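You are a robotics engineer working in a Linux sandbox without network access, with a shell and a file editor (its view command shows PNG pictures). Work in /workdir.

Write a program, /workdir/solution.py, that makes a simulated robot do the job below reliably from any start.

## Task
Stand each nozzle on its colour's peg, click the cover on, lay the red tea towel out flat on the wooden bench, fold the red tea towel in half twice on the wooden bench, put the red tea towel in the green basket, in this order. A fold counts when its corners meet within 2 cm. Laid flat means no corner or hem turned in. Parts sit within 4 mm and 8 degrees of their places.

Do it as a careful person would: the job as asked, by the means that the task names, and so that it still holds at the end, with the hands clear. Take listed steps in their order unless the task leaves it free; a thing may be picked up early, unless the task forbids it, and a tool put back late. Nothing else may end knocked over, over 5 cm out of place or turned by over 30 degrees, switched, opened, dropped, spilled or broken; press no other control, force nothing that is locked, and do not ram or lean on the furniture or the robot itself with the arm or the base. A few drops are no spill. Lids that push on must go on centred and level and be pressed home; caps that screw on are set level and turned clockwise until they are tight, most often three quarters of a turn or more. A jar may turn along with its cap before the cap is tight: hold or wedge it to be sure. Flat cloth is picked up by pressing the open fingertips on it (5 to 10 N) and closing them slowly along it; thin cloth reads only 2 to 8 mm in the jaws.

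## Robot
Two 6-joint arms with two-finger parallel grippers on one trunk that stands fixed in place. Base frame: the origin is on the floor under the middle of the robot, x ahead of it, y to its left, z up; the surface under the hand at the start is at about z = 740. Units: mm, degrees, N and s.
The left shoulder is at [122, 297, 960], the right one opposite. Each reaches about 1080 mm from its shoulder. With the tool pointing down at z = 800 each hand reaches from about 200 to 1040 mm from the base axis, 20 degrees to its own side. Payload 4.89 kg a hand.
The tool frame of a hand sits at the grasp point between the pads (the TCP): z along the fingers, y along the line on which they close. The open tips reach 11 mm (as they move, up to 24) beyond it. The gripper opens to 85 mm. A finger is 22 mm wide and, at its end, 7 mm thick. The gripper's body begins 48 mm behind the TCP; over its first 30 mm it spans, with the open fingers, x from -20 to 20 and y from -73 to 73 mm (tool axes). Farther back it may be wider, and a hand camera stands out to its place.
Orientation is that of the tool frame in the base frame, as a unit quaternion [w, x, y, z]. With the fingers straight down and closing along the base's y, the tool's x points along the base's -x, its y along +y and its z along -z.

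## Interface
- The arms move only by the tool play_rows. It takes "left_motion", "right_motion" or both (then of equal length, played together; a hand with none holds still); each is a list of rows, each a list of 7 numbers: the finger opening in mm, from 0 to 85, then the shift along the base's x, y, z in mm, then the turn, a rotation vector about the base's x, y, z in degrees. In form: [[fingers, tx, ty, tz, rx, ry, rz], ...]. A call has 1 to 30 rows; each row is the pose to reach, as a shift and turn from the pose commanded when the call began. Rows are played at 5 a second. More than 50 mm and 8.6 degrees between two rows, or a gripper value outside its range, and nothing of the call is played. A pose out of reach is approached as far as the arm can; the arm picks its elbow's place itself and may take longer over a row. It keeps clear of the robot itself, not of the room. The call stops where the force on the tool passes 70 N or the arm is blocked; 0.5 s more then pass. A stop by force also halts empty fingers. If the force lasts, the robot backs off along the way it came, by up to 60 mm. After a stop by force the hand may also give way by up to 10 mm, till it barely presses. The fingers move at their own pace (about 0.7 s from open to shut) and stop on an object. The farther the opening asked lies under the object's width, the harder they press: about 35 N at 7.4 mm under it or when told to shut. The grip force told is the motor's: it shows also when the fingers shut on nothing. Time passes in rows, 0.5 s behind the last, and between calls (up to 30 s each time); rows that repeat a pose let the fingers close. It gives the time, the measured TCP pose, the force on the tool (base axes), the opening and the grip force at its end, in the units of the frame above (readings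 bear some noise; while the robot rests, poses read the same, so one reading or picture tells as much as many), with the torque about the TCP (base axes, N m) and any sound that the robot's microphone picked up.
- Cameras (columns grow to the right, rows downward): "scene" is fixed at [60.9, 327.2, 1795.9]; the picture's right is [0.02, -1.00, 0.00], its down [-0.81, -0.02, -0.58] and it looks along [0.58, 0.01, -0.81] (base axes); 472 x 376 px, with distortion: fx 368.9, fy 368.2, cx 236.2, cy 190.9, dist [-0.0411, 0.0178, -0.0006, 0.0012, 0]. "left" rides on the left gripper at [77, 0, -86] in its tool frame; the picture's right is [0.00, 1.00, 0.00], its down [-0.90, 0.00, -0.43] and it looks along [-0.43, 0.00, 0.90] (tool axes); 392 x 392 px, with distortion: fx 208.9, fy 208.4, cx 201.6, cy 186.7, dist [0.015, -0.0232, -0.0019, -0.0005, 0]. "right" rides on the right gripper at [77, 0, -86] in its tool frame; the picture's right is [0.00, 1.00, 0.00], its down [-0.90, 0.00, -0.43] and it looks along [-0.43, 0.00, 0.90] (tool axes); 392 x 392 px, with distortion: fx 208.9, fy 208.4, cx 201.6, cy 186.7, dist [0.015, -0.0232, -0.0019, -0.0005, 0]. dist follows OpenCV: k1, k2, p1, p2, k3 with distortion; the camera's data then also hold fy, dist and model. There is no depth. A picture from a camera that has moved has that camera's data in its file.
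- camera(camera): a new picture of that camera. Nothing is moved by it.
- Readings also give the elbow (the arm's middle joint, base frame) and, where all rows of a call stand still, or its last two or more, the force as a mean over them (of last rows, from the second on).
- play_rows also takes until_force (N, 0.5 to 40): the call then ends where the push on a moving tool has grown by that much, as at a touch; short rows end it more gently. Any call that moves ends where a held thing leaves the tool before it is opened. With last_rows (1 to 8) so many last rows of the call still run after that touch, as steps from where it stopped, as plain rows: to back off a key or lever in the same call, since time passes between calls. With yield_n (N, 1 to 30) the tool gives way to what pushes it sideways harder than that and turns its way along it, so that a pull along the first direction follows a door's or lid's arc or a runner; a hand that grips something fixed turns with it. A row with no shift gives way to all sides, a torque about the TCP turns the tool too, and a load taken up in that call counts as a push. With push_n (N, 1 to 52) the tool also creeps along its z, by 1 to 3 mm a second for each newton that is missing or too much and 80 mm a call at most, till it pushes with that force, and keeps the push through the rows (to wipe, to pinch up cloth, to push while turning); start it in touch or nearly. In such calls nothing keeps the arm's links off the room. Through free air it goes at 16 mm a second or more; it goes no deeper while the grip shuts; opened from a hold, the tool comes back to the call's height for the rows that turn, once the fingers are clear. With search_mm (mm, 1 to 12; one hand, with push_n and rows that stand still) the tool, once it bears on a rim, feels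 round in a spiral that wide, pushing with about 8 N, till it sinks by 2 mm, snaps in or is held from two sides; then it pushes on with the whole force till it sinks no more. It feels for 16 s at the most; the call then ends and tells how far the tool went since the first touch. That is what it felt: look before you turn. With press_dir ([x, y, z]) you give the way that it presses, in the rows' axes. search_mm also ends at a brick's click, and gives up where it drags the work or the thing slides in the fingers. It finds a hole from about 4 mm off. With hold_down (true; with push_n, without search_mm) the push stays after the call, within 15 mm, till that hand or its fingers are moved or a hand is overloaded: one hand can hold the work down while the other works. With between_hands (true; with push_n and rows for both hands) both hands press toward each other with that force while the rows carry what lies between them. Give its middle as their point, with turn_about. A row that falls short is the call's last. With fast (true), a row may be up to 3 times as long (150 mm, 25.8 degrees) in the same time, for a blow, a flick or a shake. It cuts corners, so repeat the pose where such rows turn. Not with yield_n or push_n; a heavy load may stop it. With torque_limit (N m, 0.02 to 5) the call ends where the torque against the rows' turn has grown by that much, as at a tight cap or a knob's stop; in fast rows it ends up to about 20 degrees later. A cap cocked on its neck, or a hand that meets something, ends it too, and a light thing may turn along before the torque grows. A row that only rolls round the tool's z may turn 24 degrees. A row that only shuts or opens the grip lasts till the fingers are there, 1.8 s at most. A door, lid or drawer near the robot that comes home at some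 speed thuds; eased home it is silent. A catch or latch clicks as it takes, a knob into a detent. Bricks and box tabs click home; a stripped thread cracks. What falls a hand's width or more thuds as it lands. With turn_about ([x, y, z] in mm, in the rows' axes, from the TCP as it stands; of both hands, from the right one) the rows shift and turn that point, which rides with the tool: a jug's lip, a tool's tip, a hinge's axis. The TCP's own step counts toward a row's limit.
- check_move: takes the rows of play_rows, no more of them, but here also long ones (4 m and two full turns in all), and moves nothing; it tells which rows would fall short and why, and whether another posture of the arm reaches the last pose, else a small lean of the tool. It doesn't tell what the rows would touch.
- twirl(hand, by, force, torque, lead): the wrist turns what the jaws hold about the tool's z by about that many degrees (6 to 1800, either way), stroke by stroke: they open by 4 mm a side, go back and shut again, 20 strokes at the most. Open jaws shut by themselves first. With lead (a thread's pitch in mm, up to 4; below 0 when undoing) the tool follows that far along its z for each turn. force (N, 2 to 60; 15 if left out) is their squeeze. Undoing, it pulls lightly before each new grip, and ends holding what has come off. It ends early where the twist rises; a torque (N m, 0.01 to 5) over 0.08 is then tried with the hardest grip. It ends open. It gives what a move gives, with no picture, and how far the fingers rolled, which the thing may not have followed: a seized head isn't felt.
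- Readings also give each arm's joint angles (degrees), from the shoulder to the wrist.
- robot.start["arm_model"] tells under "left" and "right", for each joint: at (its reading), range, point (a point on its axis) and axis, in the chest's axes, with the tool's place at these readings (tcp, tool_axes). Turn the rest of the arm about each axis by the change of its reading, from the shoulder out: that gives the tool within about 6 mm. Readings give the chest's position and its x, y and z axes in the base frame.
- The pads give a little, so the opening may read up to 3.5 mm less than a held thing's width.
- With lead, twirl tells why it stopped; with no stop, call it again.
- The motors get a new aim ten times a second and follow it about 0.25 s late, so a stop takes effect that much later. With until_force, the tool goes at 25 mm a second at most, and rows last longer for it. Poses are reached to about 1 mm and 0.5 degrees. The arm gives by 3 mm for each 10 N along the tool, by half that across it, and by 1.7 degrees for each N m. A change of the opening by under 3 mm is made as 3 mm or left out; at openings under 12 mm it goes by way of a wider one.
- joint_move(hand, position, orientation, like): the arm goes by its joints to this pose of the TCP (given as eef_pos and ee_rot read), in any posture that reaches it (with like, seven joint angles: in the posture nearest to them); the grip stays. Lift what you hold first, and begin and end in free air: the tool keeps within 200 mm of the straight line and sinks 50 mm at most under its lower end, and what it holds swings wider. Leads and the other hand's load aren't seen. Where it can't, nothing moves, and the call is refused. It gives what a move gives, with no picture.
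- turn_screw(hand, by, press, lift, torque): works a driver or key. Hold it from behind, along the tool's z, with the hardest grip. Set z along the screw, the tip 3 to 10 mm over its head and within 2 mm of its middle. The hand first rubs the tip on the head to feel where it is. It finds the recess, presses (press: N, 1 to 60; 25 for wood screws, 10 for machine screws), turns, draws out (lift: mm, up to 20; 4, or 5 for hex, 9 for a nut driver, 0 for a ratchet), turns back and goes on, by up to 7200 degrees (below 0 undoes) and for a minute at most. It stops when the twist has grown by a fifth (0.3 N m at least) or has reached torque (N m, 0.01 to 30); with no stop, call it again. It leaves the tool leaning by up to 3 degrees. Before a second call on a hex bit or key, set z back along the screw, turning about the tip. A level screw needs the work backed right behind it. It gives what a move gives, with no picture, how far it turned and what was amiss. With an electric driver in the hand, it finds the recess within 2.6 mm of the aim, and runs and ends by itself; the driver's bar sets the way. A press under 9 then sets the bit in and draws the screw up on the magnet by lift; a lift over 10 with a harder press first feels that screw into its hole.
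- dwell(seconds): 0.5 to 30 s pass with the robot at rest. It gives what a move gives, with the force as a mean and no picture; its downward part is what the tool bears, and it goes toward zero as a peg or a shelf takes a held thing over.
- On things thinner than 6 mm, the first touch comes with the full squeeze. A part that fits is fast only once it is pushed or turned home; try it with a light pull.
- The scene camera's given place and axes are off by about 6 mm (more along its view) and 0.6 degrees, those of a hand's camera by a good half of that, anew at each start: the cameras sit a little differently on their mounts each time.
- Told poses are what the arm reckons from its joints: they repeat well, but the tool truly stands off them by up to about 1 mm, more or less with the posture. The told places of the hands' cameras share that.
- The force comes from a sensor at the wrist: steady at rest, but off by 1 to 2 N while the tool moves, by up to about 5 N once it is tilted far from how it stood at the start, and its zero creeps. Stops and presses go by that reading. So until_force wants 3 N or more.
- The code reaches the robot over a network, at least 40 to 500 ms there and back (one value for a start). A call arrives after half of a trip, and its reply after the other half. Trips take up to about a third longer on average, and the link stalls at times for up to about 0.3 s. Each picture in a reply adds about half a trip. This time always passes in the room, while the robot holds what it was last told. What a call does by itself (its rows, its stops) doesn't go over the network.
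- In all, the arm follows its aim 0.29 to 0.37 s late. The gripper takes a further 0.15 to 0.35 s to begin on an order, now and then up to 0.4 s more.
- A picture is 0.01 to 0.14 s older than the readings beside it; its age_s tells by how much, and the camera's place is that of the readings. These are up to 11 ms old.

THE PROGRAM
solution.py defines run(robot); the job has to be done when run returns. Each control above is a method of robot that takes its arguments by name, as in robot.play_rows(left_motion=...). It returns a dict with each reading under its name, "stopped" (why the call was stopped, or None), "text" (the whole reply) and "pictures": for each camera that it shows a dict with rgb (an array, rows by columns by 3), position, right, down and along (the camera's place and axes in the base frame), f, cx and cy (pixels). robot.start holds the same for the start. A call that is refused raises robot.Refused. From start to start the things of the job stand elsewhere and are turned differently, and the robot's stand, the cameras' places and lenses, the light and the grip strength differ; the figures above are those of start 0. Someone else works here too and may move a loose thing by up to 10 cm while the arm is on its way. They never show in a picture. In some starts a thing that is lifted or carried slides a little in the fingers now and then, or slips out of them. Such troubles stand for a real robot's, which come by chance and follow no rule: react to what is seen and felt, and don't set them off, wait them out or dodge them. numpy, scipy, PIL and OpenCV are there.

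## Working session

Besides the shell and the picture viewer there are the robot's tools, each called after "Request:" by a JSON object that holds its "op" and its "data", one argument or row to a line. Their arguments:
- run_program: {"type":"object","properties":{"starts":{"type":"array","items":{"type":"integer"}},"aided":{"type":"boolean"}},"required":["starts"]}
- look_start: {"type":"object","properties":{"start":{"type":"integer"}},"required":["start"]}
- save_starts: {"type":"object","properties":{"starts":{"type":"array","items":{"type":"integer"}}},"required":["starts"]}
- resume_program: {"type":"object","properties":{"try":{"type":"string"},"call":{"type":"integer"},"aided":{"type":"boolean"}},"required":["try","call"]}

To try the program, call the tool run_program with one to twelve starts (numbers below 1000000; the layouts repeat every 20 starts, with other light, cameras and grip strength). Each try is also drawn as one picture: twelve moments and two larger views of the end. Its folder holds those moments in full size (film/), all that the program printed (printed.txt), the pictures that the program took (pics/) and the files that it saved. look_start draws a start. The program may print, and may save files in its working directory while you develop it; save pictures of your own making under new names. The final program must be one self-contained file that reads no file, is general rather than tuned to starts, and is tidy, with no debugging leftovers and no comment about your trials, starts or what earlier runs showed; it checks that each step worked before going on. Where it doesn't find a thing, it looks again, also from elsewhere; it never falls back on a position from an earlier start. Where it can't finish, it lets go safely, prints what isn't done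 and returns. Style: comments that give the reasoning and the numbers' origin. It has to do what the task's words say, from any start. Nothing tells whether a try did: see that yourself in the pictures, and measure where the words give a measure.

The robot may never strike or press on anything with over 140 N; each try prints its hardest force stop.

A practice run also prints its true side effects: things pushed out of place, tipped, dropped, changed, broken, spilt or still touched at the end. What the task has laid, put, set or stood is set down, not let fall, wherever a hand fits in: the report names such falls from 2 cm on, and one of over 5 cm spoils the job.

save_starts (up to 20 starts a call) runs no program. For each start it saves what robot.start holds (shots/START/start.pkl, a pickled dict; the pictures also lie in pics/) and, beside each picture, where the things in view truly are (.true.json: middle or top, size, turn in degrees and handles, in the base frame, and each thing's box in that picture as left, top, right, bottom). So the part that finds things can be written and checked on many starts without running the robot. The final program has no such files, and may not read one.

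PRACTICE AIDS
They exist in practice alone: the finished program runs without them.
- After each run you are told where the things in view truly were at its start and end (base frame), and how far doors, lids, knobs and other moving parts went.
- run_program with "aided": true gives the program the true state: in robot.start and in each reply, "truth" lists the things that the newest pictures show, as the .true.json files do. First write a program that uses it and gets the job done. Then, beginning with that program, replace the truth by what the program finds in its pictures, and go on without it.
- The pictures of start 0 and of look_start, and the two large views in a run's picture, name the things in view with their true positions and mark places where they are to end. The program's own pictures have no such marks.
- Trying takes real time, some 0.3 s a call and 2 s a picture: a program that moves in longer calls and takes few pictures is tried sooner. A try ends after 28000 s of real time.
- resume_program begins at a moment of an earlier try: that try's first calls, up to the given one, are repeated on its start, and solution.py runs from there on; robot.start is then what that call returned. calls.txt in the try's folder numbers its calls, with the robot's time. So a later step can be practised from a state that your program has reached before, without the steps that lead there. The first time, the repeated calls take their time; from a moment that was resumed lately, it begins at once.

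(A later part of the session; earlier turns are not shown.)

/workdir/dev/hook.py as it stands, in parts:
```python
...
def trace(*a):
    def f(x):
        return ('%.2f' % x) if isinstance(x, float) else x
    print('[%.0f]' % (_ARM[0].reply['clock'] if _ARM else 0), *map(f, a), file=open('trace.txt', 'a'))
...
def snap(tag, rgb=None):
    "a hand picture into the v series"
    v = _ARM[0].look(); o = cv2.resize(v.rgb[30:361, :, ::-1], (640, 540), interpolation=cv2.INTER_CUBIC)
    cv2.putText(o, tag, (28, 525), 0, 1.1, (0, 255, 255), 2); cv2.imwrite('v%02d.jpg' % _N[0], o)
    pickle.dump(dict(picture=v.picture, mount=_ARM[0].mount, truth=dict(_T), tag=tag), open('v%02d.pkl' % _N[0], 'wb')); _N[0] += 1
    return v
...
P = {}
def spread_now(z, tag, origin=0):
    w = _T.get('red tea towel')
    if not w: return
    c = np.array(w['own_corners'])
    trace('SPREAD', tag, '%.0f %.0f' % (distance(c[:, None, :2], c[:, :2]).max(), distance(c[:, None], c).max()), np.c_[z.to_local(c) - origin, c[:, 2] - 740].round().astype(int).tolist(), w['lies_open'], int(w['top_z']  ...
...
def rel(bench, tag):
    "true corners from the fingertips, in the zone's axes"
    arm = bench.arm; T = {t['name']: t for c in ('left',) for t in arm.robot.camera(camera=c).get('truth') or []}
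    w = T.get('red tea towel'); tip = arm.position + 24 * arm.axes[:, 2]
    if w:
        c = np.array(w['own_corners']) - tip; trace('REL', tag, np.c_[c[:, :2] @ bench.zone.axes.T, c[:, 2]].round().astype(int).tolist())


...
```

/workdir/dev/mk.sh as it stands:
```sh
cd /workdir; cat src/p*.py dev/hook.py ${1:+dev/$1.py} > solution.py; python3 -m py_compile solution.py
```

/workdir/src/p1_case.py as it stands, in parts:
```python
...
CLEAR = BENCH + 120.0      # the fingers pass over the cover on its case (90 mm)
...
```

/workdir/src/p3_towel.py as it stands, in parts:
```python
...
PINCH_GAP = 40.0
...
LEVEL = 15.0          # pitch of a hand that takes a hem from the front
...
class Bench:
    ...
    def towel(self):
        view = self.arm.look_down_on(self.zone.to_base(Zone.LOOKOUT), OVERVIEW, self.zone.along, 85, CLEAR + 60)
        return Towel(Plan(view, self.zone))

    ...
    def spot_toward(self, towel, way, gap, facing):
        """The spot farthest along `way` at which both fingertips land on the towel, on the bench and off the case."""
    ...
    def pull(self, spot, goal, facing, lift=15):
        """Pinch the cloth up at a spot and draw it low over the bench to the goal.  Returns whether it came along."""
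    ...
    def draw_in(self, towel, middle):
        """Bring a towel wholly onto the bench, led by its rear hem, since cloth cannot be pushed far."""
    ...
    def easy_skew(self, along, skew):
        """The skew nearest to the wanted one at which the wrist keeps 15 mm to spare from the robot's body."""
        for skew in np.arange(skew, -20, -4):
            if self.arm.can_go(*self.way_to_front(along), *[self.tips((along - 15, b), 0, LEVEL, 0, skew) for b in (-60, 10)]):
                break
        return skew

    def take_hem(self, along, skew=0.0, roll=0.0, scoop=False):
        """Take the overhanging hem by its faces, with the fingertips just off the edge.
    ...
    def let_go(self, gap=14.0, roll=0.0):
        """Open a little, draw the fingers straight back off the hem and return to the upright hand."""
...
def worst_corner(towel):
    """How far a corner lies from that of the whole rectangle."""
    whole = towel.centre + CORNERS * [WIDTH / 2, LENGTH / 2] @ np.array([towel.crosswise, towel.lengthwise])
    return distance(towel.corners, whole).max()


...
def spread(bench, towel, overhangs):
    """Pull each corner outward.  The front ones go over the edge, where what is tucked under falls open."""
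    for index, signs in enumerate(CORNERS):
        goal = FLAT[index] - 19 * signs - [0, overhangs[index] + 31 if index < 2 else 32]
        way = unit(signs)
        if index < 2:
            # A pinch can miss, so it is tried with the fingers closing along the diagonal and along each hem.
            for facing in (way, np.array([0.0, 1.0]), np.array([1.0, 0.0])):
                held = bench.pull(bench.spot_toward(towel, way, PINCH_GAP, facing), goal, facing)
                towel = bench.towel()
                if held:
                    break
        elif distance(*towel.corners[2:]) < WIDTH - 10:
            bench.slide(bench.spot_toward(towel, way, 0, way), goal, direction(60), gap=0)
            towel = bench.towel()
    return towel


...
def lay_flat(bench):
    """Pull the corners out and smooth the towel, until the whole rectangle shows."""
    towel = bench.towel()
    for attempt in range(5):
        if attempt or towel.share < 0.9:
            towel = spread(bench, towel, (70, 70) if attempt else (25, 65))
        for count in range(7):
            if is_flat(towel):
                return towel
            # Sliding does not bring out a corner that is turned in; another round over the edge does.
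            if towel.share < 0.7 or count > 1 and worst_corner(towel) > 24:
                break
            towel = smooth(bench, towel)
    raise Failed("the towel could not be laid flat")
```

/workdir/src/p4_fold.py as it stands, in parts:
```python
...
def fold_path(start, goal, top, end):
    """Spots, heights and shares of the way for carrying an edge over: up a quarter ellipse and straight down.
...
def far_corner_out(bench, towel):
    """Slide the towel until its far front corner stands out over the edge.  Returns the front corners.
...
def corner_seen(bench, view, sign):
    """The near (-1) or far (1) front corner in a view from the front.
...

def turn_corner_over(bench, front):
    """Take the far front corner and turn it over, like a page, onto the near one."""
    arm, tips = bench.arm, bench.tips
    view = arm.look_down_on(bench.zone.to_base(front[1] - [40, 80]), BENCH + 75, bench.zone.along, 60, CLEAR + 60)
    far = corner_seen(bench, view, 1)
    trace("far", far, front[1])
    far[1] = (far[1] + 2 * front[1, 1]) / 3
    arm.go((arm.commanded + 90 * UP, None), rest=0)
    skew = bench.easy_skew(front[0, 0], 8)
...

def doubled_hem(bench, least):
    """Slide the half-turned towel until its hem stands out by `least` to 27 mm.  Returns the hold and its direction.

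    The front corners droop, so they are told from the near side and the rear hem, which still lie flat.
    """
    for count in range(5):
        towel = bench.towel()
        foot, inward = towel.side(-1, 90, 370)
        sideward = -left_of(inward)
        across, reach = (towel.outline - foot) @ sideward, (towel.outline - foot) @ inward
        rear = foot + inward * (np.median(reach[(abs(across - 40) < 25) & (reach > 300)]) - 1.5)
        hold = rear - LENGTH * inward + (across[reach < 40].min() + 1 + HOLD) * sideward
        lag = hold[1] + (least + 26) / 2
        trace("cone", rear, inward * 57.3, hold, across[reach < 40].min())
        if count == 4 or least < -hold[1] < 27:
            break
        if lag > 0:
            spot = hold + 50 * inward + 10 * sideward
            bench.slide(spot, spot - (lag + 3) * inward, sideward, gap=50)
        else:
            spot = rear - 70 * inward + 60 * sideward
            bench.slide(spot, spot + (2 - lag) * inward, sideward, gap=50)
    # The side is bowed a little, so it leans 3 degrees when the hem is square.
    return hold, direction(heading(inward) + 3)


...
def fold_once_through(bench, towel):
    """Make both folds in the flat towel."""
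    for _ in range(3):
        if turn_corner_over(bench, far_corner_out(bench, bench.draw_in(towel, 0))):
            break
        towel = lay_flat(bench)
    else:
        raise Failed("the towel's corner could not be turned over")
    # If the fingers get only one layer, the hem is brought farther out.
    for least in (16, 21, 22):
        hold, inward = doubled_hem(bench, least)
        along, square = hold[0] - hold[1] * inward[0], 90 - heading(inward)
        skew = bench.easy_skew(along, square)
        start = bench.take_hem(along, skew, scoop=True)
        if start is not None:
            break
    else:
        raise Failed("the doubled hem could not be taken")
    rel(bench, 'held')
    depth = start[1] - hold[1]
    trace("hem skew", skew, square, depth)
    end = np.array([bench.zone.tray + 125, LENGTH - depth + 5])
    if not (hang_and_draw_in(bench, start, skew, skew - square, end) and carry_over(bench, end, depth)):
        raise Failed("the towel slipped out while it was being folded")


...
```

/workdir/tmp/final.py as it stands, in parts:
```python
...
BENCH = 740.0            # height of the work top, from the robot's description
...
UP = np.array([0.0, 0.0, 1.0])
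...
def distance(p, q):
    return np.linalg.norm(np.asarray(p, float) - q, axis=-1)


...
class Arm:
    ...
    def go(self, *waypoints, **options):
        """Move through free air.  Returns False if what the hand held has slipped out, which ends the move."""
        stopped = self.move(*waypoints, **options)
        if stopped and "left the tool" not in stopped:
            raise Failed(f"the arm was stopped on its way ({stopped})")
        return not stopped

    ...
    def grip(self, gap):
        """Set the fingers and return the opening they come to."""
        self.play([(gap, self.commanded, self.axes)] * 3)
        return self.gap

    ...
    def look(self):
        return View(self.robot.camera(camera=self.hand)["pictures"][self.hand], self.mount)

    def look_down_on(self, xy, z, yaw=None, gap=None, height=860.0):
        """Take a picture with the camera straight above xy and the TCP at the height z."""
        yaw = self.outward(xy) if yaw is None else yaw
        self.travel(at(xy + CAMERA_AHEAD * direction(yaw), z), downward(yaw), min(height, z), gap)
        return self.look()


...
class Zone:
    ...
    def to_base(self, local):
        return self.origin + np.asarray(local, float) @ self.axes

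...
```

```bash
cd /workdir && cat > dev/dr.py <<'E'
import sys,glob,re,ast,numpy as np
def corners(l): return np.array(ast.literal_eval(re.search(r'\[\[.*?\]\]',l).group(0)),float)
R=[]
for r in sys.argv[1:]:
  for d in sorted(glob.glob(f'runs/{r}_start*'),key=lambda d:int(d.split('start')[-1])):
    T=[]
    for l in open(d+'/trace.txt'):
        if 'turn_corn' in l and '[[' in l.split('seen')[0]: T.append(np.c_[corners(l),ast.literal_eval(re.search(r'\]\] (\[.*?\])',l).group(1))])
        if 'SPREAD held' in l: T.append(corners(l)); break
    if len(T)==4: R.append((T[3][2,0]-T[0][2,0],d[5:].replace('_start','/'),T))
f=lambda v:'('+','.join('%4.0f'%x for x in v)+')'
for _,n,T in sorted(R,key=lambda x:x[0]): print(n,'L%02d'%(int(n[4:])%20),'c2',f(T[0][2]),'c3',f(T[0][3,1:]),'drag',f((T[1]-T[0])[2,:2]),f((T[3]-T[1])[2,:2]),'c1',f((T[1]-T[0])[1,:2]),'c0',f((T[1]-T[0])[0,:2]))
E
python3 dev/dr.py 092 098 099 103
```

```text
099/57 L17 c2 (-134,  -8,   5) c3 ( -12,   0) drag ( -46,  -2) ( -43,   0) c1 (  18, -12) c0 ( -11,-117)
103/60 L00 c2 (-148,  -6,   7) c3 ( -14,  -3) drag ( -34,  -7) ( -29,   1) c1 (  21, -15) c0 ( -18,-128)
103/63 L03 c2 (-150,  -4,  11) c3 ( -14,  -3) drag ( -33,  -9) ( -22,   1) c1 (  21, -14) c0 ( -17,-135)
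098/48 L08 c2 (-143,  -5,   8) c3 ( -16,  -2) drag ( -34,  -3) ( -13,  -4) c1 (  31, -10) c0 ( -79, -58)
099/60 L00 c2 (-151,  -9,   4) c3 ( -14, -10) drag ( -20,  -4) ( -22,   1) c1 (  19,  -8) c0 ( -12,-120)
103/56 L16 c2 (-151,  -7,   7) c3 ( -15,  -7) drag ( -28,  -5) (  -8,  -1) c1 (  25, -12) c0 ( -10,-139)
103/61 L01 c2 (-148,  -7,   1) c3 ( -14,  -3) drag ( -25,  -3) ( -11,   0) c1 (  24,  -8) c0 (  -5,-128)
098/47 L07 c2 (-148,  -6,   0) c3 ( -16,  -6) drag ( -23,  -3) (  -9,   0) c1 (  22,  -7) c0 (  -8,-130)
103/58 L18 c2 (-148,  -2,  10) c3 ( -15,  -5) drag ( -27,  -7) (  -3,   1) c1 (  23, -11) c0 (  -8,-129)
098/51 L11 c2 (-149,   1,   3) c3 ( -15,  -3) drag ( -20,  -1) (  -7,   2) c1 (  22,  -6) c0 (  -9,-125)
098/54 L14 c2 (-152,  -5,  10) c3 ( -13,  -5) drag ( -23,  -5) (  -2,   2) c1 (  26,  -6) c0 ( -70, -68)
103/66 L06 c2 (-147,  -6,   2) c3 ( -18,  -9) drag ( -18,  -2) (  -4,   1) c1 (  21,  -5) c0 ( -15,-130)
103/59 L19 c2 (-143,  -7,   6) c3 ( -11,  -6) drag ( -15,  -4) (  -6,   0) c1 (  16,  -6) c0 ( -22,-126)
092/37 L17 c2 (-154,  -8,   1) c3 ( -21, -10) drag ( -17,  -2) (  -3,   0) c1 (  21,  -6) c0 (  -9,-131)
092/35 L15 c2 (-143,  -5,   2) c3 ( -15,  -5) drag ( -17,  -3) (  -1,   0) c1 (  20,  -6) c0 (  -7,-122)
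098/53 L13 c2 (-153,  -4,   1) c3 ( -16,  -7) drag ( -14,  -3) (  -4,  -1) c1 (  21,  -7) c0 (  -6,-120)
103/64 L04 c2 (-122,  -2,   2) c3 ( -14,  -1) drag ( -17,  -3) (  -1,   0) c1 (  24,  -7) c0 ( -13,-141)
092/42 L02 c2 (-153,  -5,   4) c3 ( -14,  -6) drag ( -15,  -4) (  -2,   2) c1 (  19,  -6) c0 ( -13,-128)
098/52 L12 c2 (-147,  -7,   9) c3 ( -17,  -2) drag ( -17,  -3) (   0,   0) c1 (  20,  -7) c0 (  -4,-119)
099/64 L04 c2 (-153,  -2,   2) c3 ( -16,  -2) drag ( -16,  -2) (  -1,   0) c1 (  24,  -5) c0 (  -7,-126)
098/49 L09 c2 (-153,  -5,   1) c3 ( -15,  -5) drag ( -16,  -2) (   0,   0) c1 (  21,  -7) c0 (  -8,-128)
098/50 L10 c2 (-153,  -3,   7) c3 ( -15,  -4) drag ( -15,  -3) (   0,   0) c1 (  22,  -5) c0 (  -5,-127)
099/66 L06 c2 (-152,  -8,   0) c3 ( -20,  -9) drag ( -13,  -2) (  -2,   0) c1 (  18,  -5) c0 (  -6,-119)
103/55 L15 c2 (-128,  -3,   8) c3 ( -15,   1) drag ( -14,  -4) (  -1,   0) c1 (   7,  -7) c0 ( -12,-123)
103/57 L17 c2 (-140, -10,  -2) c3 ( -14,  -8) drag ( -15,  -1) (   0,  -1) c1 (  28,  -6) c0 (  -7,-132)
103/62 L02 c2 (-150,  -5,   1) c3 ( -15, -10) drag ( -12,  -2) (  -3,   0) c1 (  20,  -6) c0 ( -12,-132)
099/55 L15 c2 (-145,  -8,   6) c3 ( -17, -11) drag ( -14,  -4) (   0,   0) c1 (  18,  -6) c0 ( -14,-121)
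099/65 L05 c2 (-154,  -4,   1) c3 ( -14,  -6) drag ( -12,  -3) (  -2,   0) c1 (  22,  -5) c0 (  -7,-126)
092/36 L16 c2 (-154,  -9,  -1) c3 ( -15,  -6) drag ( -10,  -2) (  -3,  -1) c1 (  17,  -4) c0 ( -14,-125)
092/38 L18 c2 (-154,  -1,   5) c3 ( -14,  -3) drag ( -12,  -2) (  -1,   1) c1 (  22,  -5) c0 ( -12,-128)
092/39 L19 c2 (-150,  -8,   2) c3 ( -13,  -7) drag ( -13,  -2) (   0,   0) c1 (  21,  -4) c0 (  -8,-129)
098/43 L03 c2 (-145,  -3,   8) c3 ( -15,  -1) drag ( -13,  -3) (   0,   1) c1 (  32,  -8) c0 (   0,-143)
092/33 L13 c2 (-148,  -5,  10) c3 ( -14,  -3) drag ( -12,  -2) (   0,  -1) c1 (  21,  -5) c0 ( -11,-129)
092/40 L00 c2 (-145,  -7,   6) c3 ( -14,  -9) drag ( -12,  -3) (   0,   0) c1 (  21,  -6) c0 (  -5,-132)
092/41 L01 c2 (-155,  -4,   1) c3 ( -15, -10) drag ( -11,  -1) (  -1,   0) c1 (  19,  -5) c0 ( -10,-123)
098/45 L05 c2 (-153, -10,   1) c3 ( -15, -10) drag ( -12,  -3) (   0,   0) c1 (  28,  -9) c0 (  -5,-144)
098/46 L06 c2 (-152,  -5,   3) c3 ( -13,  -3) drag ( -10,  -2) (  -2,   0) c1 (  18,  -6) c0 ( -11,-128)
099/62 L02 c2 (-151,  -3,   9) c3 ( -12,  -2) drag ( -11,  -2) (  -1,   1) c1 (  20,  -5) c0 (  -9,-125)
099/63 L03 c2 (-154,  -4,   1) c3 ( -14,  -7) drag ( -12,  -2) (   0,   0) c1 (  20,  -5) c0 ( -11,-128)
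099/58 L18 c2 (-158,  -6,   6) c3 ( -14,  -4) drag ( -11,  -2) (   0,   0) c1 (  21,  -6) c0 (  -9,-129)
099/59 L19 c2 (-154,  -4,   4) c3 ( -11,  -7) drag ( -11,  -3) (   0,   0) c1 (  21,  -5) c0 (  -7,-130)
092/32 L12 c2 (-150, -11,   0) c3 ( -16,  -9) drag (  -7,  -1) (  -3,  -1) c1 (  19,  -3) c0 ( -10,-120)
099/61 L01 c2 (-156,  -1,   8) c3 ( -13,  -2) drag (  -9,  -2) (   0,   0) c1 (  19,  -5) c0 ( -12,-128)
099/56 L16 c2 (-149,  -4,   1) c3 ( -17,  -5) drag (  -8,  -4) (   0,   1) c1 (  18,  -4) c0 (  -6,-114)
```

```bash
cd /workdir && python3 - <<'E'
p='src/p3_towel.py'; s=open(p).read()
s=s.replace("""                held = bench.pull(bench.spot_toward(towel, way, PINCH_GAP, facing), goal, facing)
""","""                spot = bench.spot_toward(towel, way, PINCH_GAP, facing)
                # Even if all of the towel follows, 150 mm of it stay on the bench, so that it cannot slip off.
                held = bench.pull(spot, [goal[0], max(goal[1], spot[1] + 150 - towel.corners[2:, 1].min())], facing)
""")
s=s.replace("""            if towel.share < 0.7 or count > 1 and worst_corner(towel) > 24:
                break
""","""            on_bench = towel.outline[:, 1].min() > 0
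            if on_bench and (towel.share < 0.7 or count > 1 and worst_corner(towel) > 24):
                break
""")
open(p,'w').write(s)
p='src/p4_fold.py'; s=open(p).read()
a=s.index("def turn_corner_over"); b=s.index("def doubled_hem")
s=s[:a]+'''def turn_corner_over(bench, front, last_try):
    """Take the far front corner and turn it over, like a page, onto the near one.  Returns whether it lies there."""
    arm, tips = bench.arm, bench.tips
    view = arm.look_down_on(bench.zone.to_base(front[1] - [40, 80]), BENCH + 75, bench.zone.along, 60, CLEAR + 60)
    far = corner_seen(bench, view, 1)
    trace("far", far, front[1])
    far[1] = (far[1] + 2 * front[1, 1]) / 3
    arm.go((arm.commanded + 90 * UP, None), rest=0)
    skew = bench.easy_skew(front[0, 0], 8)
    # The fingers cover the very corner, for what stands out beside them would curl back.
    start = bench.take_hem(far[0] - 9, roll=-180)
    if start is None:
        return False
    rel(bench, 'far')
    # The top hem had better end behind the lower one than ahead of it, for the edge will sweep out only that slack.
    # Skew swings the corner inward round the fingertips.
    mirrored = (start - far) * [-1, 1] + [-3, 3.5 - 0.3 * skew]
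    # The turn drags the near corner some 20 mm ahead of it and 5 mm outward, so the hand stops short and looks.
    arch = [tips(spot, height, np.interp(share, [0.7, 1], [LEVEL, 45]), skew * share, roll=-180 * (1 - share))
            for spot, height, share in fold_path(start, front[0] + mirrored + [2, 2], 105, 35)]
    held = arm.go(*arch, step=25, rest=2)
    before = corner_seen(bench, arm.look(), -1)
    trace("hover", before, before - front[0] - 2)
    held &= arm.go(tips(before + mirrored, 33, 45, skew), step=10, rest=2)
    corner = corner_seen(bench, arm.look(), -1)
    trace("chase", corner - before)
    if held and distance(corner, before) > P.get('slide', 10) and not last_try:
        # A towel that slides along with the hand cannot be caught up with, so the corner is turned back.
        arm.go(*arch[::-1], tips(start + [0, 20], 14, LEVEL, roll=-180), step=25)
        bench.let_go(16, roll=-180)
        return False
    goal = corner + mirrored
    held &= arm.go(tips(goal, 15, 20, skew), step=10)
    trace("turned", skew, mirrored, corner, held, arm.gap)
    snap('turned'); spread_now(bench.zone, 'held')
    # The fingers leave in line with the taut long side; straight back, they would drag the top layer round with them.
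    arm.grip(14)
    arm.go(tips(goal - [15, 16], 16, 20, skew - 4), step=8, rest=0)
    bench.let_go(14)
    return held


'''+s[b:]
s=s.replace("""    for _ in range(3):
        if turn_corner_over(bench, far_corner_out(bench, bench.draw_in(towel, 0))):""","""    for attempt in range(4):
        if turn_corner_over(bench, far_corner_out(bench, bench.draw_in(towel, 0)), attempt == 3):""")
open(p,'w').write(s)
E
grep -n "P = {}" dev/hook.py; sh dev/mk.sh t5
```

```text
63:P = {}
```

```bash
cd /workdir && wc -l src/*.py && cat src/p4_fold.py
```

```text
  239 src/p0_head.py
  412 src/p1_case.py
  214 src/p2_see.py
  304 src/p3_towel.py
  213 src/p4_fold.py
  123 src/p5_basket.py
   46 src/p6_run.py
 1551 total


# ------------------------------------------------------------------------------------------------------ folding
#
# One hand cannot hold a whole hem straight, but it can hold half of one.  So the front hem is doubled first; hung from
# there the towel falls into its first fold, and the same hold then carries that end over for the second.

HOLD = 49.0       # a doubled hem is held this far from its corners: farther and they splay, nearer and the crease flops
STRIP, PACK = np.array([WIDTH / 2, LENGTH]), np.array([WIDTH / 2, LENGTH / 2])


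def fold_path(start, goal, top, end):
    """Spots, heights and shares of the way for carrying an edge over: up a quarter ellipse and straight down.

    A rounder descent would peel up too much cloth, and the slack would spring forward when it is let go.
    """
    shares = np.linspace(0, 1, 13)[1:]
    ahead = np.where(shares < 0.5, (1 - np.cos(np.pi * shares)) / 2, shares)
    heights = np.where(shares < 0.5, top * np.sin(np.pi * shares), np.interp(shares, [0.5, 1], [top, end]))
    return list(zip(start + np.outer(ahead, goal - start), heights, shares))


def hanging_tilt(size, hold=HOLD):
    """Cloth held off its middle hangs with its centre under the fingers, turned by this angle."""
    return heading([size[1] / 2 - OVERHANG, size[0] / 2 - hold])


def front_corners(towel):
    """The flat towel's front corners, told from its sides and rear hem, since they sag where they overhang."""
    sides = [towel.side(sign, 40, 160) for sign in (-1, 1)]
    fronts = towel.corners[:1:-1, 1] - (LENGTH + 1) * towel.lengthwise[1]
    return np.array([foot + inward * front / inward[1] for (foot, inward), front in zip(sides, fronts)])


def far_corner_out(bench, towel):
    """Slide the towel until its far front corner stands out over the edge.  Returns the front corners.

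    The near corner stays on the edge, since turning the other one over will drag it some 8 mm out.
    """
    for _ in range(7):
        front, rear = front_corners(towel), towel.corners[2:]
        slant, lag = 12 - (front[0, 1] - front[1, 1]), front[1, 1] + 17
        trace("front", front.ravel())
        if abs(slant) > 5:
            shift = np.array([slant, max(6, 4 - lag)])
            bench.draw_side(rear, rear + shift + np.outer([-1, 1], [0, slant / 2]))
        elif lag < -2.5:
            bench.draw_side(rear, rear + [0, 8 - lag])
        elif lag > 2.5:
            bench.draw_side(front, front - [0, lag + 2])
        else:
            break
        towel = bench.towel()
    return front_corners(towel)


def corner_seen(bench, view, sign):
    """The near (-1) or far (1) front corner in a view from the front.

    Seen 60 degrees from above, an overhanging hem seems to stand out as far as it would if it did not droop.
    """
    outline = Towel(Plan(view, bench.zone, depth=50), least=0.01).outline
    outline = outline[outline[:, 1] < 14]
    if len(outline) < 30:
        raise Failed("the towel's hem was not found")
    tip = outline[np.argmax(outline @ [sign, -1.5])]
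    offsets = (outline - tip) * [-sign, 1]
    side = outline[(abs(offsets[:, 0]) < 7) & (abs(offsets[:, 1] - 9) < 5), 0]
    hem = outline[(abs(offsets[:, 0] - 13) < 8) & (abs(offsets[:, 1]) < 8), 1]
    return np.array([np.median(side) if len(side) else tip[0], np.median(hem) if len(hem) else tip[1]])


def turn_corner_over(bench, front, last_try):
    """Take the far front corner and turn it over, like a page, onto the near one.  Returns whether it lies there."""
    arm, tips = bench.arm, bench.tips
    view = arm.look_down_on(bench.zone.to_base(front[1] - [40, 80]), BENCH + 75, bench.zone.along, 60, CLEAR + 60)
    far = corner_seen(bench, view, 1)
    trace("far", far, front[1])
    far[1] = (far[1] + 2 * front[1, 1]) / 3
    arm.go((arm.commanded + 90 * UP, None), rest=0)
    skew = bench.easy_skew(front[0, 0], 8)
    # The fingers cover the very corner, for what stands out beside them would curl back.
    start = bench.take_hem(far[0] - 9, roll=-180)
    if start is None:
        return False
    rel(bench, 'far')
    # The top hem had better end behind the lower one than ahead of it, for the edge will sweep out only that slack.
    # Skew swings the corner inward round the fingertips.
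    mirrored = (start - far) * [-1, 1] + [-3, 3.5 - 0.3 * skew]
    # The turn drags the near corner some 20 mm ahead of it and 5 mm outward, so the hand stops short and looks.
    arch = [tips(spot, height, np.interp(share, [0.7, 1], [LEVEL, 45]), skew * share, roll=-180 * (1 - share))
            for spot, height, share in fold_path(start, front[0] + mirrored + [2, 2], 105, 35)]
    held = arm.go(*arch, step=25, rest=2)
    before = corner_seen(bench, arm.look(), -1)
    trace("hover", before, before - front[0] - 2)
    held &= arm.go(tips(before + mirrored, 33, 45, skew), step=10, rest=2)
    corner = corner_seen(bench, arm.look(), -1)
    trace("chase", corner - before)
    if held and distance(corner, before) > P.get('slide', 10) and not last_try:
        # A towel that slides along with the hand cannot be caught up with, so the corner is turned back.
        arm.go(*arch[::-1], tips(start + [0, 20], 14, LEVEL, roll=-180), step=25)
        bench.let_go(16, roll=-180)
        return False
    goal = corner + mirrored
    held &= arm.go(tips(goal, 15, 20, skew), step=10)
    trace("turned", skew, mirrored, corner, held, arm.gap)
    snap('turned'); spread_now(bench.zone, 'held')
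    # The fingers leave in line with the taut long side; straight back, they would drag the top layer round with them.
    arm.grip(14)
    arm.go(tips(goal - [15, 16], 16, 20, skew - 4), step=8, rest=0)
    bench.let_go(14)
    return held


def doubled_hem(bench, least):
    """Slide the half-turned towel until its hem stands out by `least` to 27 mm.  Returns the hold and its direction.

    The front corners droop, so they are told from the near side and the rear hem, which still lie flat.
    """
    for count in range(5):
        towel = bench.towel()
        foot, inward = towel.side(-1, 90, 370)
        sideward = -left_of(inward)
        across, reach = (towel.outline - foot) @ sideward, (towel.outline - foot) @ inward
        rear = foot + inward * (np.median(reach[(abs(across - 40) < 25) & (reach > 300)]) - 1.5)
        hold = rear - LENGTH * inward + (across[reach < 40].min() + 1 + HOLD) * sideward
        lag = hold[1] + (least + 26) / 2
        trace("cone", rear, inward * 57.3, hold, across[reach < 40].min())
        if count == 4 or least < -hold[1] < 27:
            break
        if lag > 0:
            spot = hold + 50 * inward + 10 * sideward
            bench.slide(spot, spot - (lag + 3) * inward, sideward, gap=50)
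        else:
            spot = rear - 70 * inward + 60 * sideward
            bench.slide(spot, spot + (2 - lag) * inward, sideward, gap=50)
    # The side is bowed a little, so it leans 3 degrees when the hem is square.
    return hold, direction(heading(inward) + 3)


def hang_and_draw_in(bench, start, skew, askew, end):
    """Let the towel hang from the doubled hem, then draw it in over the edge, which sweeps both layers straight."""
    tips, lane, tilt = bench.tips, end[0], hanging_tilt(STRIP)
    # The hand stays flatter than the rising cloth, or the upper corner would be pulled back over the fingers.
    lift = [tips(start + [0, 8], 30, LEVEL, 0, skew), tips(start + [0, 33], 100, LEVEL, 0, askew)]
    lift += [tips((lane, inward), height, pitch, 0, askew)
             for inward, height, pitch in [(60, 280, 30), (40, LENGTH + 24, 55), (-50, LENGTH + 24, 90)]]
    draw = [tips((lane, inward), 40, 90, 0, askew) for inward in (-50, 20)]
    draw += [bench.steep((lane, inward), height, tilt) for inward, height in [(100, 30), (end[1] - 30, 30), (end[1], 12)]]
    held = bench.arm.go(*lift, step=25, rest=3)
    rel(bench, 'hang')
    held = held and bench.arm.go(*draw, step=20, rest=5)
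    rel(bench, 'drawn')
    return held


def carry_over(bench, start, depth):
    """Carry the strip's held end in an arch onto its free end, which the camera measures from the top."""
    arm, tilt = bench.arm, hanging_tilt(STRIP)
    goal = start - (LENGTH - 2 * depth) * direction(90 - tilt)
    rise = fold_path(start, goal, 165, 0)[:6]
    held = arm.go(*[bench.steep(spot, 12 + height, tilt) for spot, height, _ in rise], step=25, rest=2)
    strip = Towel(Plan(arm.look(), bench.zone))
    foot, inward = strip.side(-1, 45, 150)
    lying = strip.outline[strip.outline[:, 1] < 100]
    across, reach = (lying - foot) @ -left_of(inward), (lying - foot) @ inward
    width, end = np.median(across[across > 100]), np.median(reach[(abs(across - HOLD) < 25) & (reach < 80)])
    trace("free end", foot, inward * 57.3, width, end)
    # The top layers creep some 7 mm inward when they are let go, and 5 mm more when the towel is laid in the basket.
    goal = foot + inward * (end + depth - 12) - left_of(inward) * (width / 2 - 71 + HOLD)
    fall = fold_path(start, goal + 15 * inward, 177, 22)[6:] + [(goal, 17, 1)]
    held &= arm.go(*[bench.tips(spot, height, np.interp(share, [0.5, 0.95], [90, 25]), 90 - heading(inward))
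                     for spot, height, share in fall], step=25, rest=2)
    trace("goal", goal); rel(bench, 'down')
    bench.let_go(12)
    return held


def fold_once_through(bench, towel):
    """Make both folds in the flat towel."""
    for attempt in range(4):
        if turn_corner_over(bench, far_corner_out(bench, bench.draw_in(towel, 0)), attempt == 3):
            break
        towel = lay_flat(bench)
    else:
        raise Failed("the towel's corner could not be turned over")
    # If the fingers get only one layer, the hem is brought farther out.
    for least in (16, 21, 22):
        hold, inward = doubled_hem(bench, least)
        along, square = hold[0] - hold[1] * inward[0], 90 - heading(inward)
        skew = bench.easy_skew(along, square)
        start = bench.take_hem(along, skew, scoop=True)
        if start is not None:
            break
    else:
        raise Failed("the doubled hem could not be taken")
    rel(bench, 'held')
    depth = start[1] - hold[1]
    trace("hem skew", skew, square, depth)
    end = np.array([bench.zone.tray + 125, LENGTH - depth + 5])
    if not (hang_and_draw_in(bench, start, skew, skew - square, end) and carry_over(bench, end, depth)):
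        raise Failed("the towel slipped out while it was being folded")


def is_folded(pack):
    """A corner that misses the others by 20 mm makes the outline about 12 mm longer or 8 mm wider."""
    trace("pack", pack.length, pack.width); spread_now(pack.zone, 'folded')
    return abs(pack.length - 222) < 12 and abs(pack.width - 149) < 8


def fold_twice(bench, towel):
    fold_once_through(bench, towel)
    return is_folded(bench.towel())
```

```bash
cd /workdir && cat src/p3_towel.py
```

```text
# ----------------------------------------------------------------------------------------- handling the towel

OVERHANG = 19.0       # a hem this far over the bench's edge only sags; from 28 mm on it hangs down
PINCH_GAP = 40.0
TIP_ROOM = 2.0        # kept between the fingertips and the edge
LEVEL = 15.0          # pitch of a hand that takes a hem from the front
CLOTH_GAP = 0.8       # empty jaws read 0, one layer from 1.2 mm
DOUBLE_GAP = 2.0      # a hem reads about 1.6 mm, and two on each other 2.4
TRAY_ROOM = 30.0      # kept free between towel and tray, since the first fold pushes the towel that far


class Bench:
    """The arm at work on the free stretch of bench between the tray and the basket.  Places are in the zone's axes."""

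    def __init__(self, arm, case):
        self.arm = arm
        self.zone = self.find_edge(case.centre)
        self.case = self.zone.to_local(case.centre)
        self.basket_shift = 0.0       # how far the hand has slid the basket along the edge

    # Looking

    def find_edge(self, case):
        """Find the towel, and from it the bench's edge and the tray's side.  Returns axes with their origin there."""
        arm = self.arm
        for place in sorted(search_places(arm), key=lambda xy: -distance(xy, arm.axis)):
            try:
                towel = Towel(self.plan_from(Zone.seen_from(place, arm.outward(place))))
                centre = towel.zone.to_base(towel.centre)
                # The edge lies somewhere between the robot and the towel.
                zones = [Zone.seen_from(centre - back * unit(centre - arm.axis), arm.outward(centre)) for back in (170, 260)]
                plans = [Plan(self.plan_from(zone).view, zones[0]) for zone in zones]
                point, inward = front_edge(plans, centre, case, arm.axis)
                zone = Zone(point, inward)
                zone = Zone(zone.to_base([zone.to_local(case)[0] + 235, 0]), inward)
                plan = self.plan_from(zone)
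                zone = Zone(*refine_edge(plan, zone.origin, inward))
                return Zone(zone.origin, zone.inward, tray_side(plan, plan.zone.to_local(case)))
            except Failed:
                continue
        raise Failed("the towel and the bench's edge were not found")

    def plan_from(self, zone):
        view = self.arm.look_down_on(zone.to_base(zone.LOOKOUT), OVERVIEW, zone.along, gap=85, height=OVERVIEW)
        return Plan(view, zone)

    def towel(self):
        view = self.arm.look_down_on(self.zone.to_base(Zone.LOOKOUT), OVERVIEW, self.zone.along, 85, CLEAR + 60)
        return Towel(Plan(view, self.zone))

    def basket(self):
        """The basket lies beyond the arm's reach with the fingers down, so the camera is tipped toward it."""
        for stand in ([50, 210], [90, 130], [20, 290]):
            self.arm.travel(at(self.zone.to_base(stand), OVERVIEW), downward(self.zone.along, 22), CLEAR + 60, gap=85)
            try:
                return Basket(self.arm.look(), self.zone)
            except Failed:
                continue
        raise Failed("the basket was not found")

    def make_room(self):
        """Slide the basket aside if the flat towel needs the room, and centre the axes on the towel's place."""
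        basket = self.basket()
        middle = self.zone.tray + TRAY_ROOM + WIDTH / 2
        for _ in range(3):
            push = middle + WIDTH / 2 + 12 - basket.near
            trace("room", self.zone.tray, basket.near, push)
            if push < 5:
                break
            basket = self.shift_basket(basket, push)
        self.zone = Zone(self.zone.to_base([middle, 0]), self.zone.inward, self.zone.tray - middle)
        self.case -= [middle, 0]

    def shift_basket(self, basket, by):
        """Slide the empty basket along the edge with the fingertips pressed on its floor.  Returns it as it then stands."""
        spot = basket.centre - 55 * basket.crosswise - 30 * basket.lengthwise
        self.slide(spot, spot + [by, 0], basket.crosswise, force=10, height=14)
        moved = self.basket()
        self.basket_shift += moved.centre[0] - basket.centre[0]
        return moved

    def push_basket(self, basket, by):
        """Push the basket away from outside, with both open fingers against its near wall."""
        wall = basket.centre - BASKET_SIZE[0] / 2 * basket.crosswise
        axes = downward(*self.upright([wall + [by, 0]], basket.crosswise))
        self.arm.travel(*self.touching(wall - [25, 0], 15, axes, 85), CLEAR + 20, 85)
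        self.arm.move(self.touching(wall + [by - 5, 0], 15, axes, 85), step=5, until_force=15)
        self.arm.go((self.arm.commanded - 60 * axes[:, 2], None), rest=0)
        self.basket_shift += self.basket().centre[0] - basket.centre[0]

    # Working from above

    def upright(self, spots, facing):
        """Heading and lean for a hand that faces this way of the zone (or the opposite) and reaches all the spots."""
        arm, places = self.arm, self.zone.to_base(spots)
        farthest = places[np.argmax(distance(places, arm.axis))]
        yaw, outward = arm.easy_yaw(farthest, heading(facing @ self.zone.axes)), arm.outward(farthest)
        # The arm reaches 900 mm with the fingers down, and some 100 mm more with them leaning outward.
        lean = np.interp(distance(farthest, arm.axis), [880, 925, 970, 1010], [0, 12, 24, 35])
        if lean:
            # Both tips touch only if the hand leans along its own heading, which must then be near the arm's.
            off = np.clip(yaw - outward, lean - 60, 60 - lean)
            return outward + off, min(lean / np.cos(np.radians(off)), 38)
        # The camera hangs barely higher than the cover's knob.
        cameras = places - CAMERA_AHEAD * direction(yaw)
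        if distance(self.zone.to_local(cameras), self.case).min() < 60:
            yaw = outward + np.clip(wrap(yaw + 180 - outward), -150, 150)
        return yaw, 0.0

    def touching(self, spot, height, axes, gap=0.0):
        """The pose in which the lowest edge of the fingertips (22 mm wide) is this high over the spot."""
        tips = at(self.zone.to_base(spot), BENCH + height + 11 * abs(axes[2, 0]))
        return tips - tip_reach(gap) * axes[:, 2], axes

    def press(self, rows, force):
        """Play rows while pressing down.  What the sensor reads in free air, most of all with a leaning hand, is added."""
        self.arm.play(rows, push_n=float(force + np.clip(self.arm.force[2], -2, 5)), press_dir=[0, 0, -1])

    def slide(self, spot, goal, facing, turn=0.0, gap=85.0, force=5, height=7):
        """Press the fingertips on a spot and slide it to the goal; the cloth holds to them and slips on the wood.

        `turn` counts from the zone's first axis toward its second.
        """
        arm, spot, goal = self.arm, np.asarray(spot, float), np.asarray(goal, float)
        yaw, lean = self.upright([spot, goal], facing)
        if abs(turn) > 90:
            yaw = arm.outward(self.zone.to_base(spot)) + wrap(yaw - turn / 2 - arm.outward(self.zone.to_base(spot)), 180) + turn / 2
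        arm.travel(*self.touching(spot, height, downward(yaw, lean), gap), CLEAR + 20, gap)
        count = int(np.clip(max(distance(spot, goal) / 10, abs(turn) / 7) + 1, 2, 26))
        shares = [0] * 3 + list(np.linspace(0, 1, count + 1))
        rows = [(gap, *self.touching(spot + (goal - spot) * share, height, downward(yaw - turn * share, lean), gap))
                for share in shares]
        self.press(rows, force)
        trace("slide", spot, goal, turn, lean, arm.reply["stopped"], arm.force, arm.position - rows[-1][1])
        arm.go((arm.commanded + 45 * UP, None), rest=0)

    def spot_toward(self, towel, way, gap, facing):
        """The spot farthest along `way` at which both fingertips land on the towel, on the bench and off the case."""
        spots = self.zone.points(towel.plan.cloth)[::3]
        tips = spots[:, None] + np.outer([-1, 1], left_of(facing)) * (gap / 2 + 4)
        good = (towel.inside(tips).min(axis=1) > 6) & (towel.inside(spots) > 11) & (tips[..., 1].min(axis=1) > 12)
        good &= (distance(spots, self.case) > 115) & (distance(self.zone.to_base(spots), self.arm.axis) < 1010)
        if not good.any():
            raise Failed("the towel lies out of reach")
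        return spots[good][np.argmax(spots[good] @ way)]

    def pull(self, spot, goal, facing, lift=15):
        """Pinch the cloth up at a spot and draw it low over the bench to the goal.  Returns whether it came along."""
        arm = self.arm
        axes = downward(*self.upright([spot], facing))
        arm.travel(*self.touching(spot, 8, axes, PINCH_GAP), CLEAR + 20, PINCH_GAP)
        gaps = [PINCH_GAP] * 4 + list(np.arange(PINCH_GAP - 7, 4, -7)) + [0] * 3
        self.press([(gap, arm.commanded, axes) for gap in gaps], 7)
        arm.go(self.touching(spot, lift, axes), rest=0)
        held = arm.gap > CLOTH_GAP
        if held:
            axes = downward(*self.upright([goal], direction(self.zone.along - (heading(axes[:, 1]) - 90))))
            held = arm.go(self.touching(goal, lift, axes), self.touching(goal, 5, axes), step=25, rest=0)
        trace("pull", spot, goal, held, arm.gap)
        here, axes = arm.commanded, arm.axes
        arm.play([(PINCH_GAP - 8, here + rise * UP, axes) for rise in (0, 0, 0, 0, 15, 40, 80)])
        return held

    def draw_side(self, start, goal):
        """Slide the side that runs anticlockwise from one corner to the next onto a new place, leading the rest."""
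        def spot(ends):
            return ends.mean(axis=0) + 45 * left_of(unit(ends[1] - ends[0]))
        turn = wrap(heading(goal[1] - goal[0]) - heading(start[1] - start[0]))
        self.slide(spot(start), spot(goal), left_of(unit(start[1] - start[0])), np.clip(turn, -30, 30))

    def draw_in(self, towel, middle):
        """Bring a towel wholly onto the bench, led by its rear hem, since cloth cannot be pushed far."""
        for _ in range(3):
            if towel.corners[:2, 1].min() > 0:
                break
            half = distance(*towel.corners[2:]) / 2
            rear = towel.corners[2:, 1].mean() - towel.corners[:2, 1].min() + 22
            self.draw_side(towel.corners[2:], np.array([[middle + half, rear], [middle - half, rear]]))
            towel = self.towel()
        return towel

    # Working from the front

    def tips(self, spot, height, pitch, yaw=0.0, skew=0.0, roll=0.0):
        """The pose with the shut fingertips this high over a spot, pointing inward and `pitch` degrees down."""
        axes = sideways(self.zone.inward + yaw, pitch, skew, roll)
        return at(self.zone.to_base(spot), BENCH + height) - tip_reach(0) * axes[:, 2], axes

    def steep(self, spot, height, yaw):
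        """The same with the fingers as near upright as the arm's reach allows."""
        poses = [self.tips(spot, height, pitch, yaw) for pitch in range(90, 59, -3)]
        return next((pose for pose in poses if self.arm.reaches(*pose)), poses[-1])

    def way_to_front(self, along, roll=0.0):
        """From above to a level hand in front of the bench; the wrist rolls on the way."""
        return [self.tips((along, -60), 200, 90), self.tips((along, -60), 140, 55, roll=roll / 2),
                self.tips((along, -70), 60, LEVEL, roll=roll)]

    def easy_skew(self, along, skew):
        """The skew nearest to the wanted one at which the wrist keeps 15 mm to spare from the robot's body."""
        for skew in np.arange(skew, -20, -4):
            if self.arm.can_go(*self.way_to_front(along), *[self.tips((along - 15, b), 0, LEVEL, 0, skew) for b in (-60, 10)]):
                break
        return skew

    def take_hem(self, along, skew=0.0, roll=0.0, scoop=False):
        """Take the overhanging hem by its faces, with the fingertips just off the edge.

        Returns where the tips are.  If they shut on nothing the hand goes back up and None is returned.
        """
        arm, spot = self.arm, np.array([along, -TIP_ROOM - 11 * abs(np.sin(np.radians(skew)))])
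        arm.go(*self.way_to_front(along, roll), gap=60, rest=0)
        arm.go(*[self.tips(spot - [0, back], 0, LEVEL, 0, skew, roll) for back in (65, 0)], step=20)
        if scoop:
            # The lower finger first lifts the droop out of the hem, or its corner would snap downward in the grip.
            rows = [(45, 0), (40, 0), (40, 0)] + [(40, rise) for rise in (6, 12, 18, 24, 24)]
            rows += [(gap, 8 + max(gap / 2 - 4, 0)) for gap in (34, 28, 22, 16, 10, 0, 0, 0)]
        else:
            rows = [(gap, 0) for gap in (45, 30, 20, 10, 0, 0, 0)]
        arm.play([(gap, *self.tips(spot, height, LEVEL, 0, skew, roll)) for gap, height in rows])
        trace("hem", along, arm.gap, arm.force)
        if arm.gap > (DOUBLE_GAP if scoop else CLOTH_GAP):
            return spot
        self.let_go(40, roll)
        return None

    def let_go(self, gap=14.0, roll=0.0):
        """Open a little, draw the fingers straight back off the hem and return to the upright hand."""
        arm = self.arm
        arm.grip(gap)
        back = arm.commanded - 50 * unit(arm.axes[:, 2] * [1, 1, 0]) + 3 * UP
        arm.go((back, None), step=15, rest=0)
        arm.go(*self.way_to_front(self.zone.to_local(back)[0], roll)[::-1], rest=0)


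# ----------------------------------------------------------------------------------------------- laying it flat

FLAT = [0, LENGTH / 2 + 12] + CORNERS * [WIDTH / 2, LENGTH / 2]      # where the corners are to lie


def worst_corner(towel):
    """How far a corner lies from that of the whole rectangle."""
    whole = towel.centre + CORNERS * [WIDTH / 2, LENGTH / 2] @ np.array([towel.crosswise, towel.lengthwise])
    return distance(towel.corners, whole).max()


def missing(towel):
    """By how much the shortest hem falls short.  Even a narrow hem that is rolled under takes 10 mm off its neighbour."""
    return (np.tile([WIDTH, LENGTH], 2) - distance(towel.corners, np.roll(towel.corners, -1, axis=0))).max()


def is_flat(towel):
    trace("flat?", towel.share * 100, worst_corner(towel), missing(towel))
    return towel.share > 0.975 and worst_corner(towel) < 15 and missing(towel) < 7 and towel.corners[:, 1].min() > -3


def spread(bench, towel, overhangs):
    """Pull each corner outward.  The front ones go over the edge, where what is tucked under falls open."""
    for index, signs in enumerate(CORNERS):
        goal = FLAT[index] - 19 * signs - [0, overhangs[index] + 31 if index < 2 else 32]
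        way = unit(signs)
        if index < 2:
            # A pinch can miss, so it is tried with the fingers closing along the diagonal and along each hem.
            for facing in (way, np.array([0.0, 1.0]), np.array([1.0, 0.0])):
                spot = bench.spot_toward(towel, way, PINCH_GAP, facing)
                # Even if all of the towel follows, 150 mm of it stay on the bench, so that it cannot slip off.
                held = bench.pull(spot, [goal[0], max(goal[1], spot[1] + 150 - towel.corners[2:, 1].min())], facing)
                towel = bench.towel()
                if held:
                    break
        elif distance(*towel.corners[2:]) < WIDTH - 10:
            bench.slide(bench.spot_toward(towel, way, 0, way), goal, direction(60), gap=0)
            towel = bench.towel()
    return towel


def smooth(bench, towel):
    """Draw out the side that lags most behind its place.  Sliding frees the wrinkles that friction holds."""
    sides = [[index, (index + 1) % 4] for index in range(4)]
    lags = [(towel.corners[side] - FLAT[side]).mean(axis=0) @ left_of(unit(FLAT[side[1]] - FLAT[side[0]]))
            for side in sides]
    side = sides[np.argmax(lags)]
    trace("lags", np.array(lags))
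    bench.draw_side(towel.corners[side], FLAT[side] - 6 * left_of(unit(FLAT[side[1]] - FLAT[side[0]])))
    return bench.towel()


def lay_flat(bench):
    """Pull the corners out and smooth the towel, until the whole rectangle shows."""
    towel = bench.towel()
    for attempt in range(5):
        if attempt or towel.share < 0.9:
            towel = spread(bench, towel, (70, 70) if attempt else (25, 65))
        for count in range(7):
            if is_flat(towel):
                return towel
            # Sliding does not bring out a corner that is turned in; another round over the edge does.
            on_bench = towel.outline[:, 1].min() > 0
            if on_bench and (towel.share < 0.7 or count > 1 and worst_corner(towel) > 24):
                break
            towel = smooth(bench, towel)
    raise Failed("the towel could not be laid flat")
```

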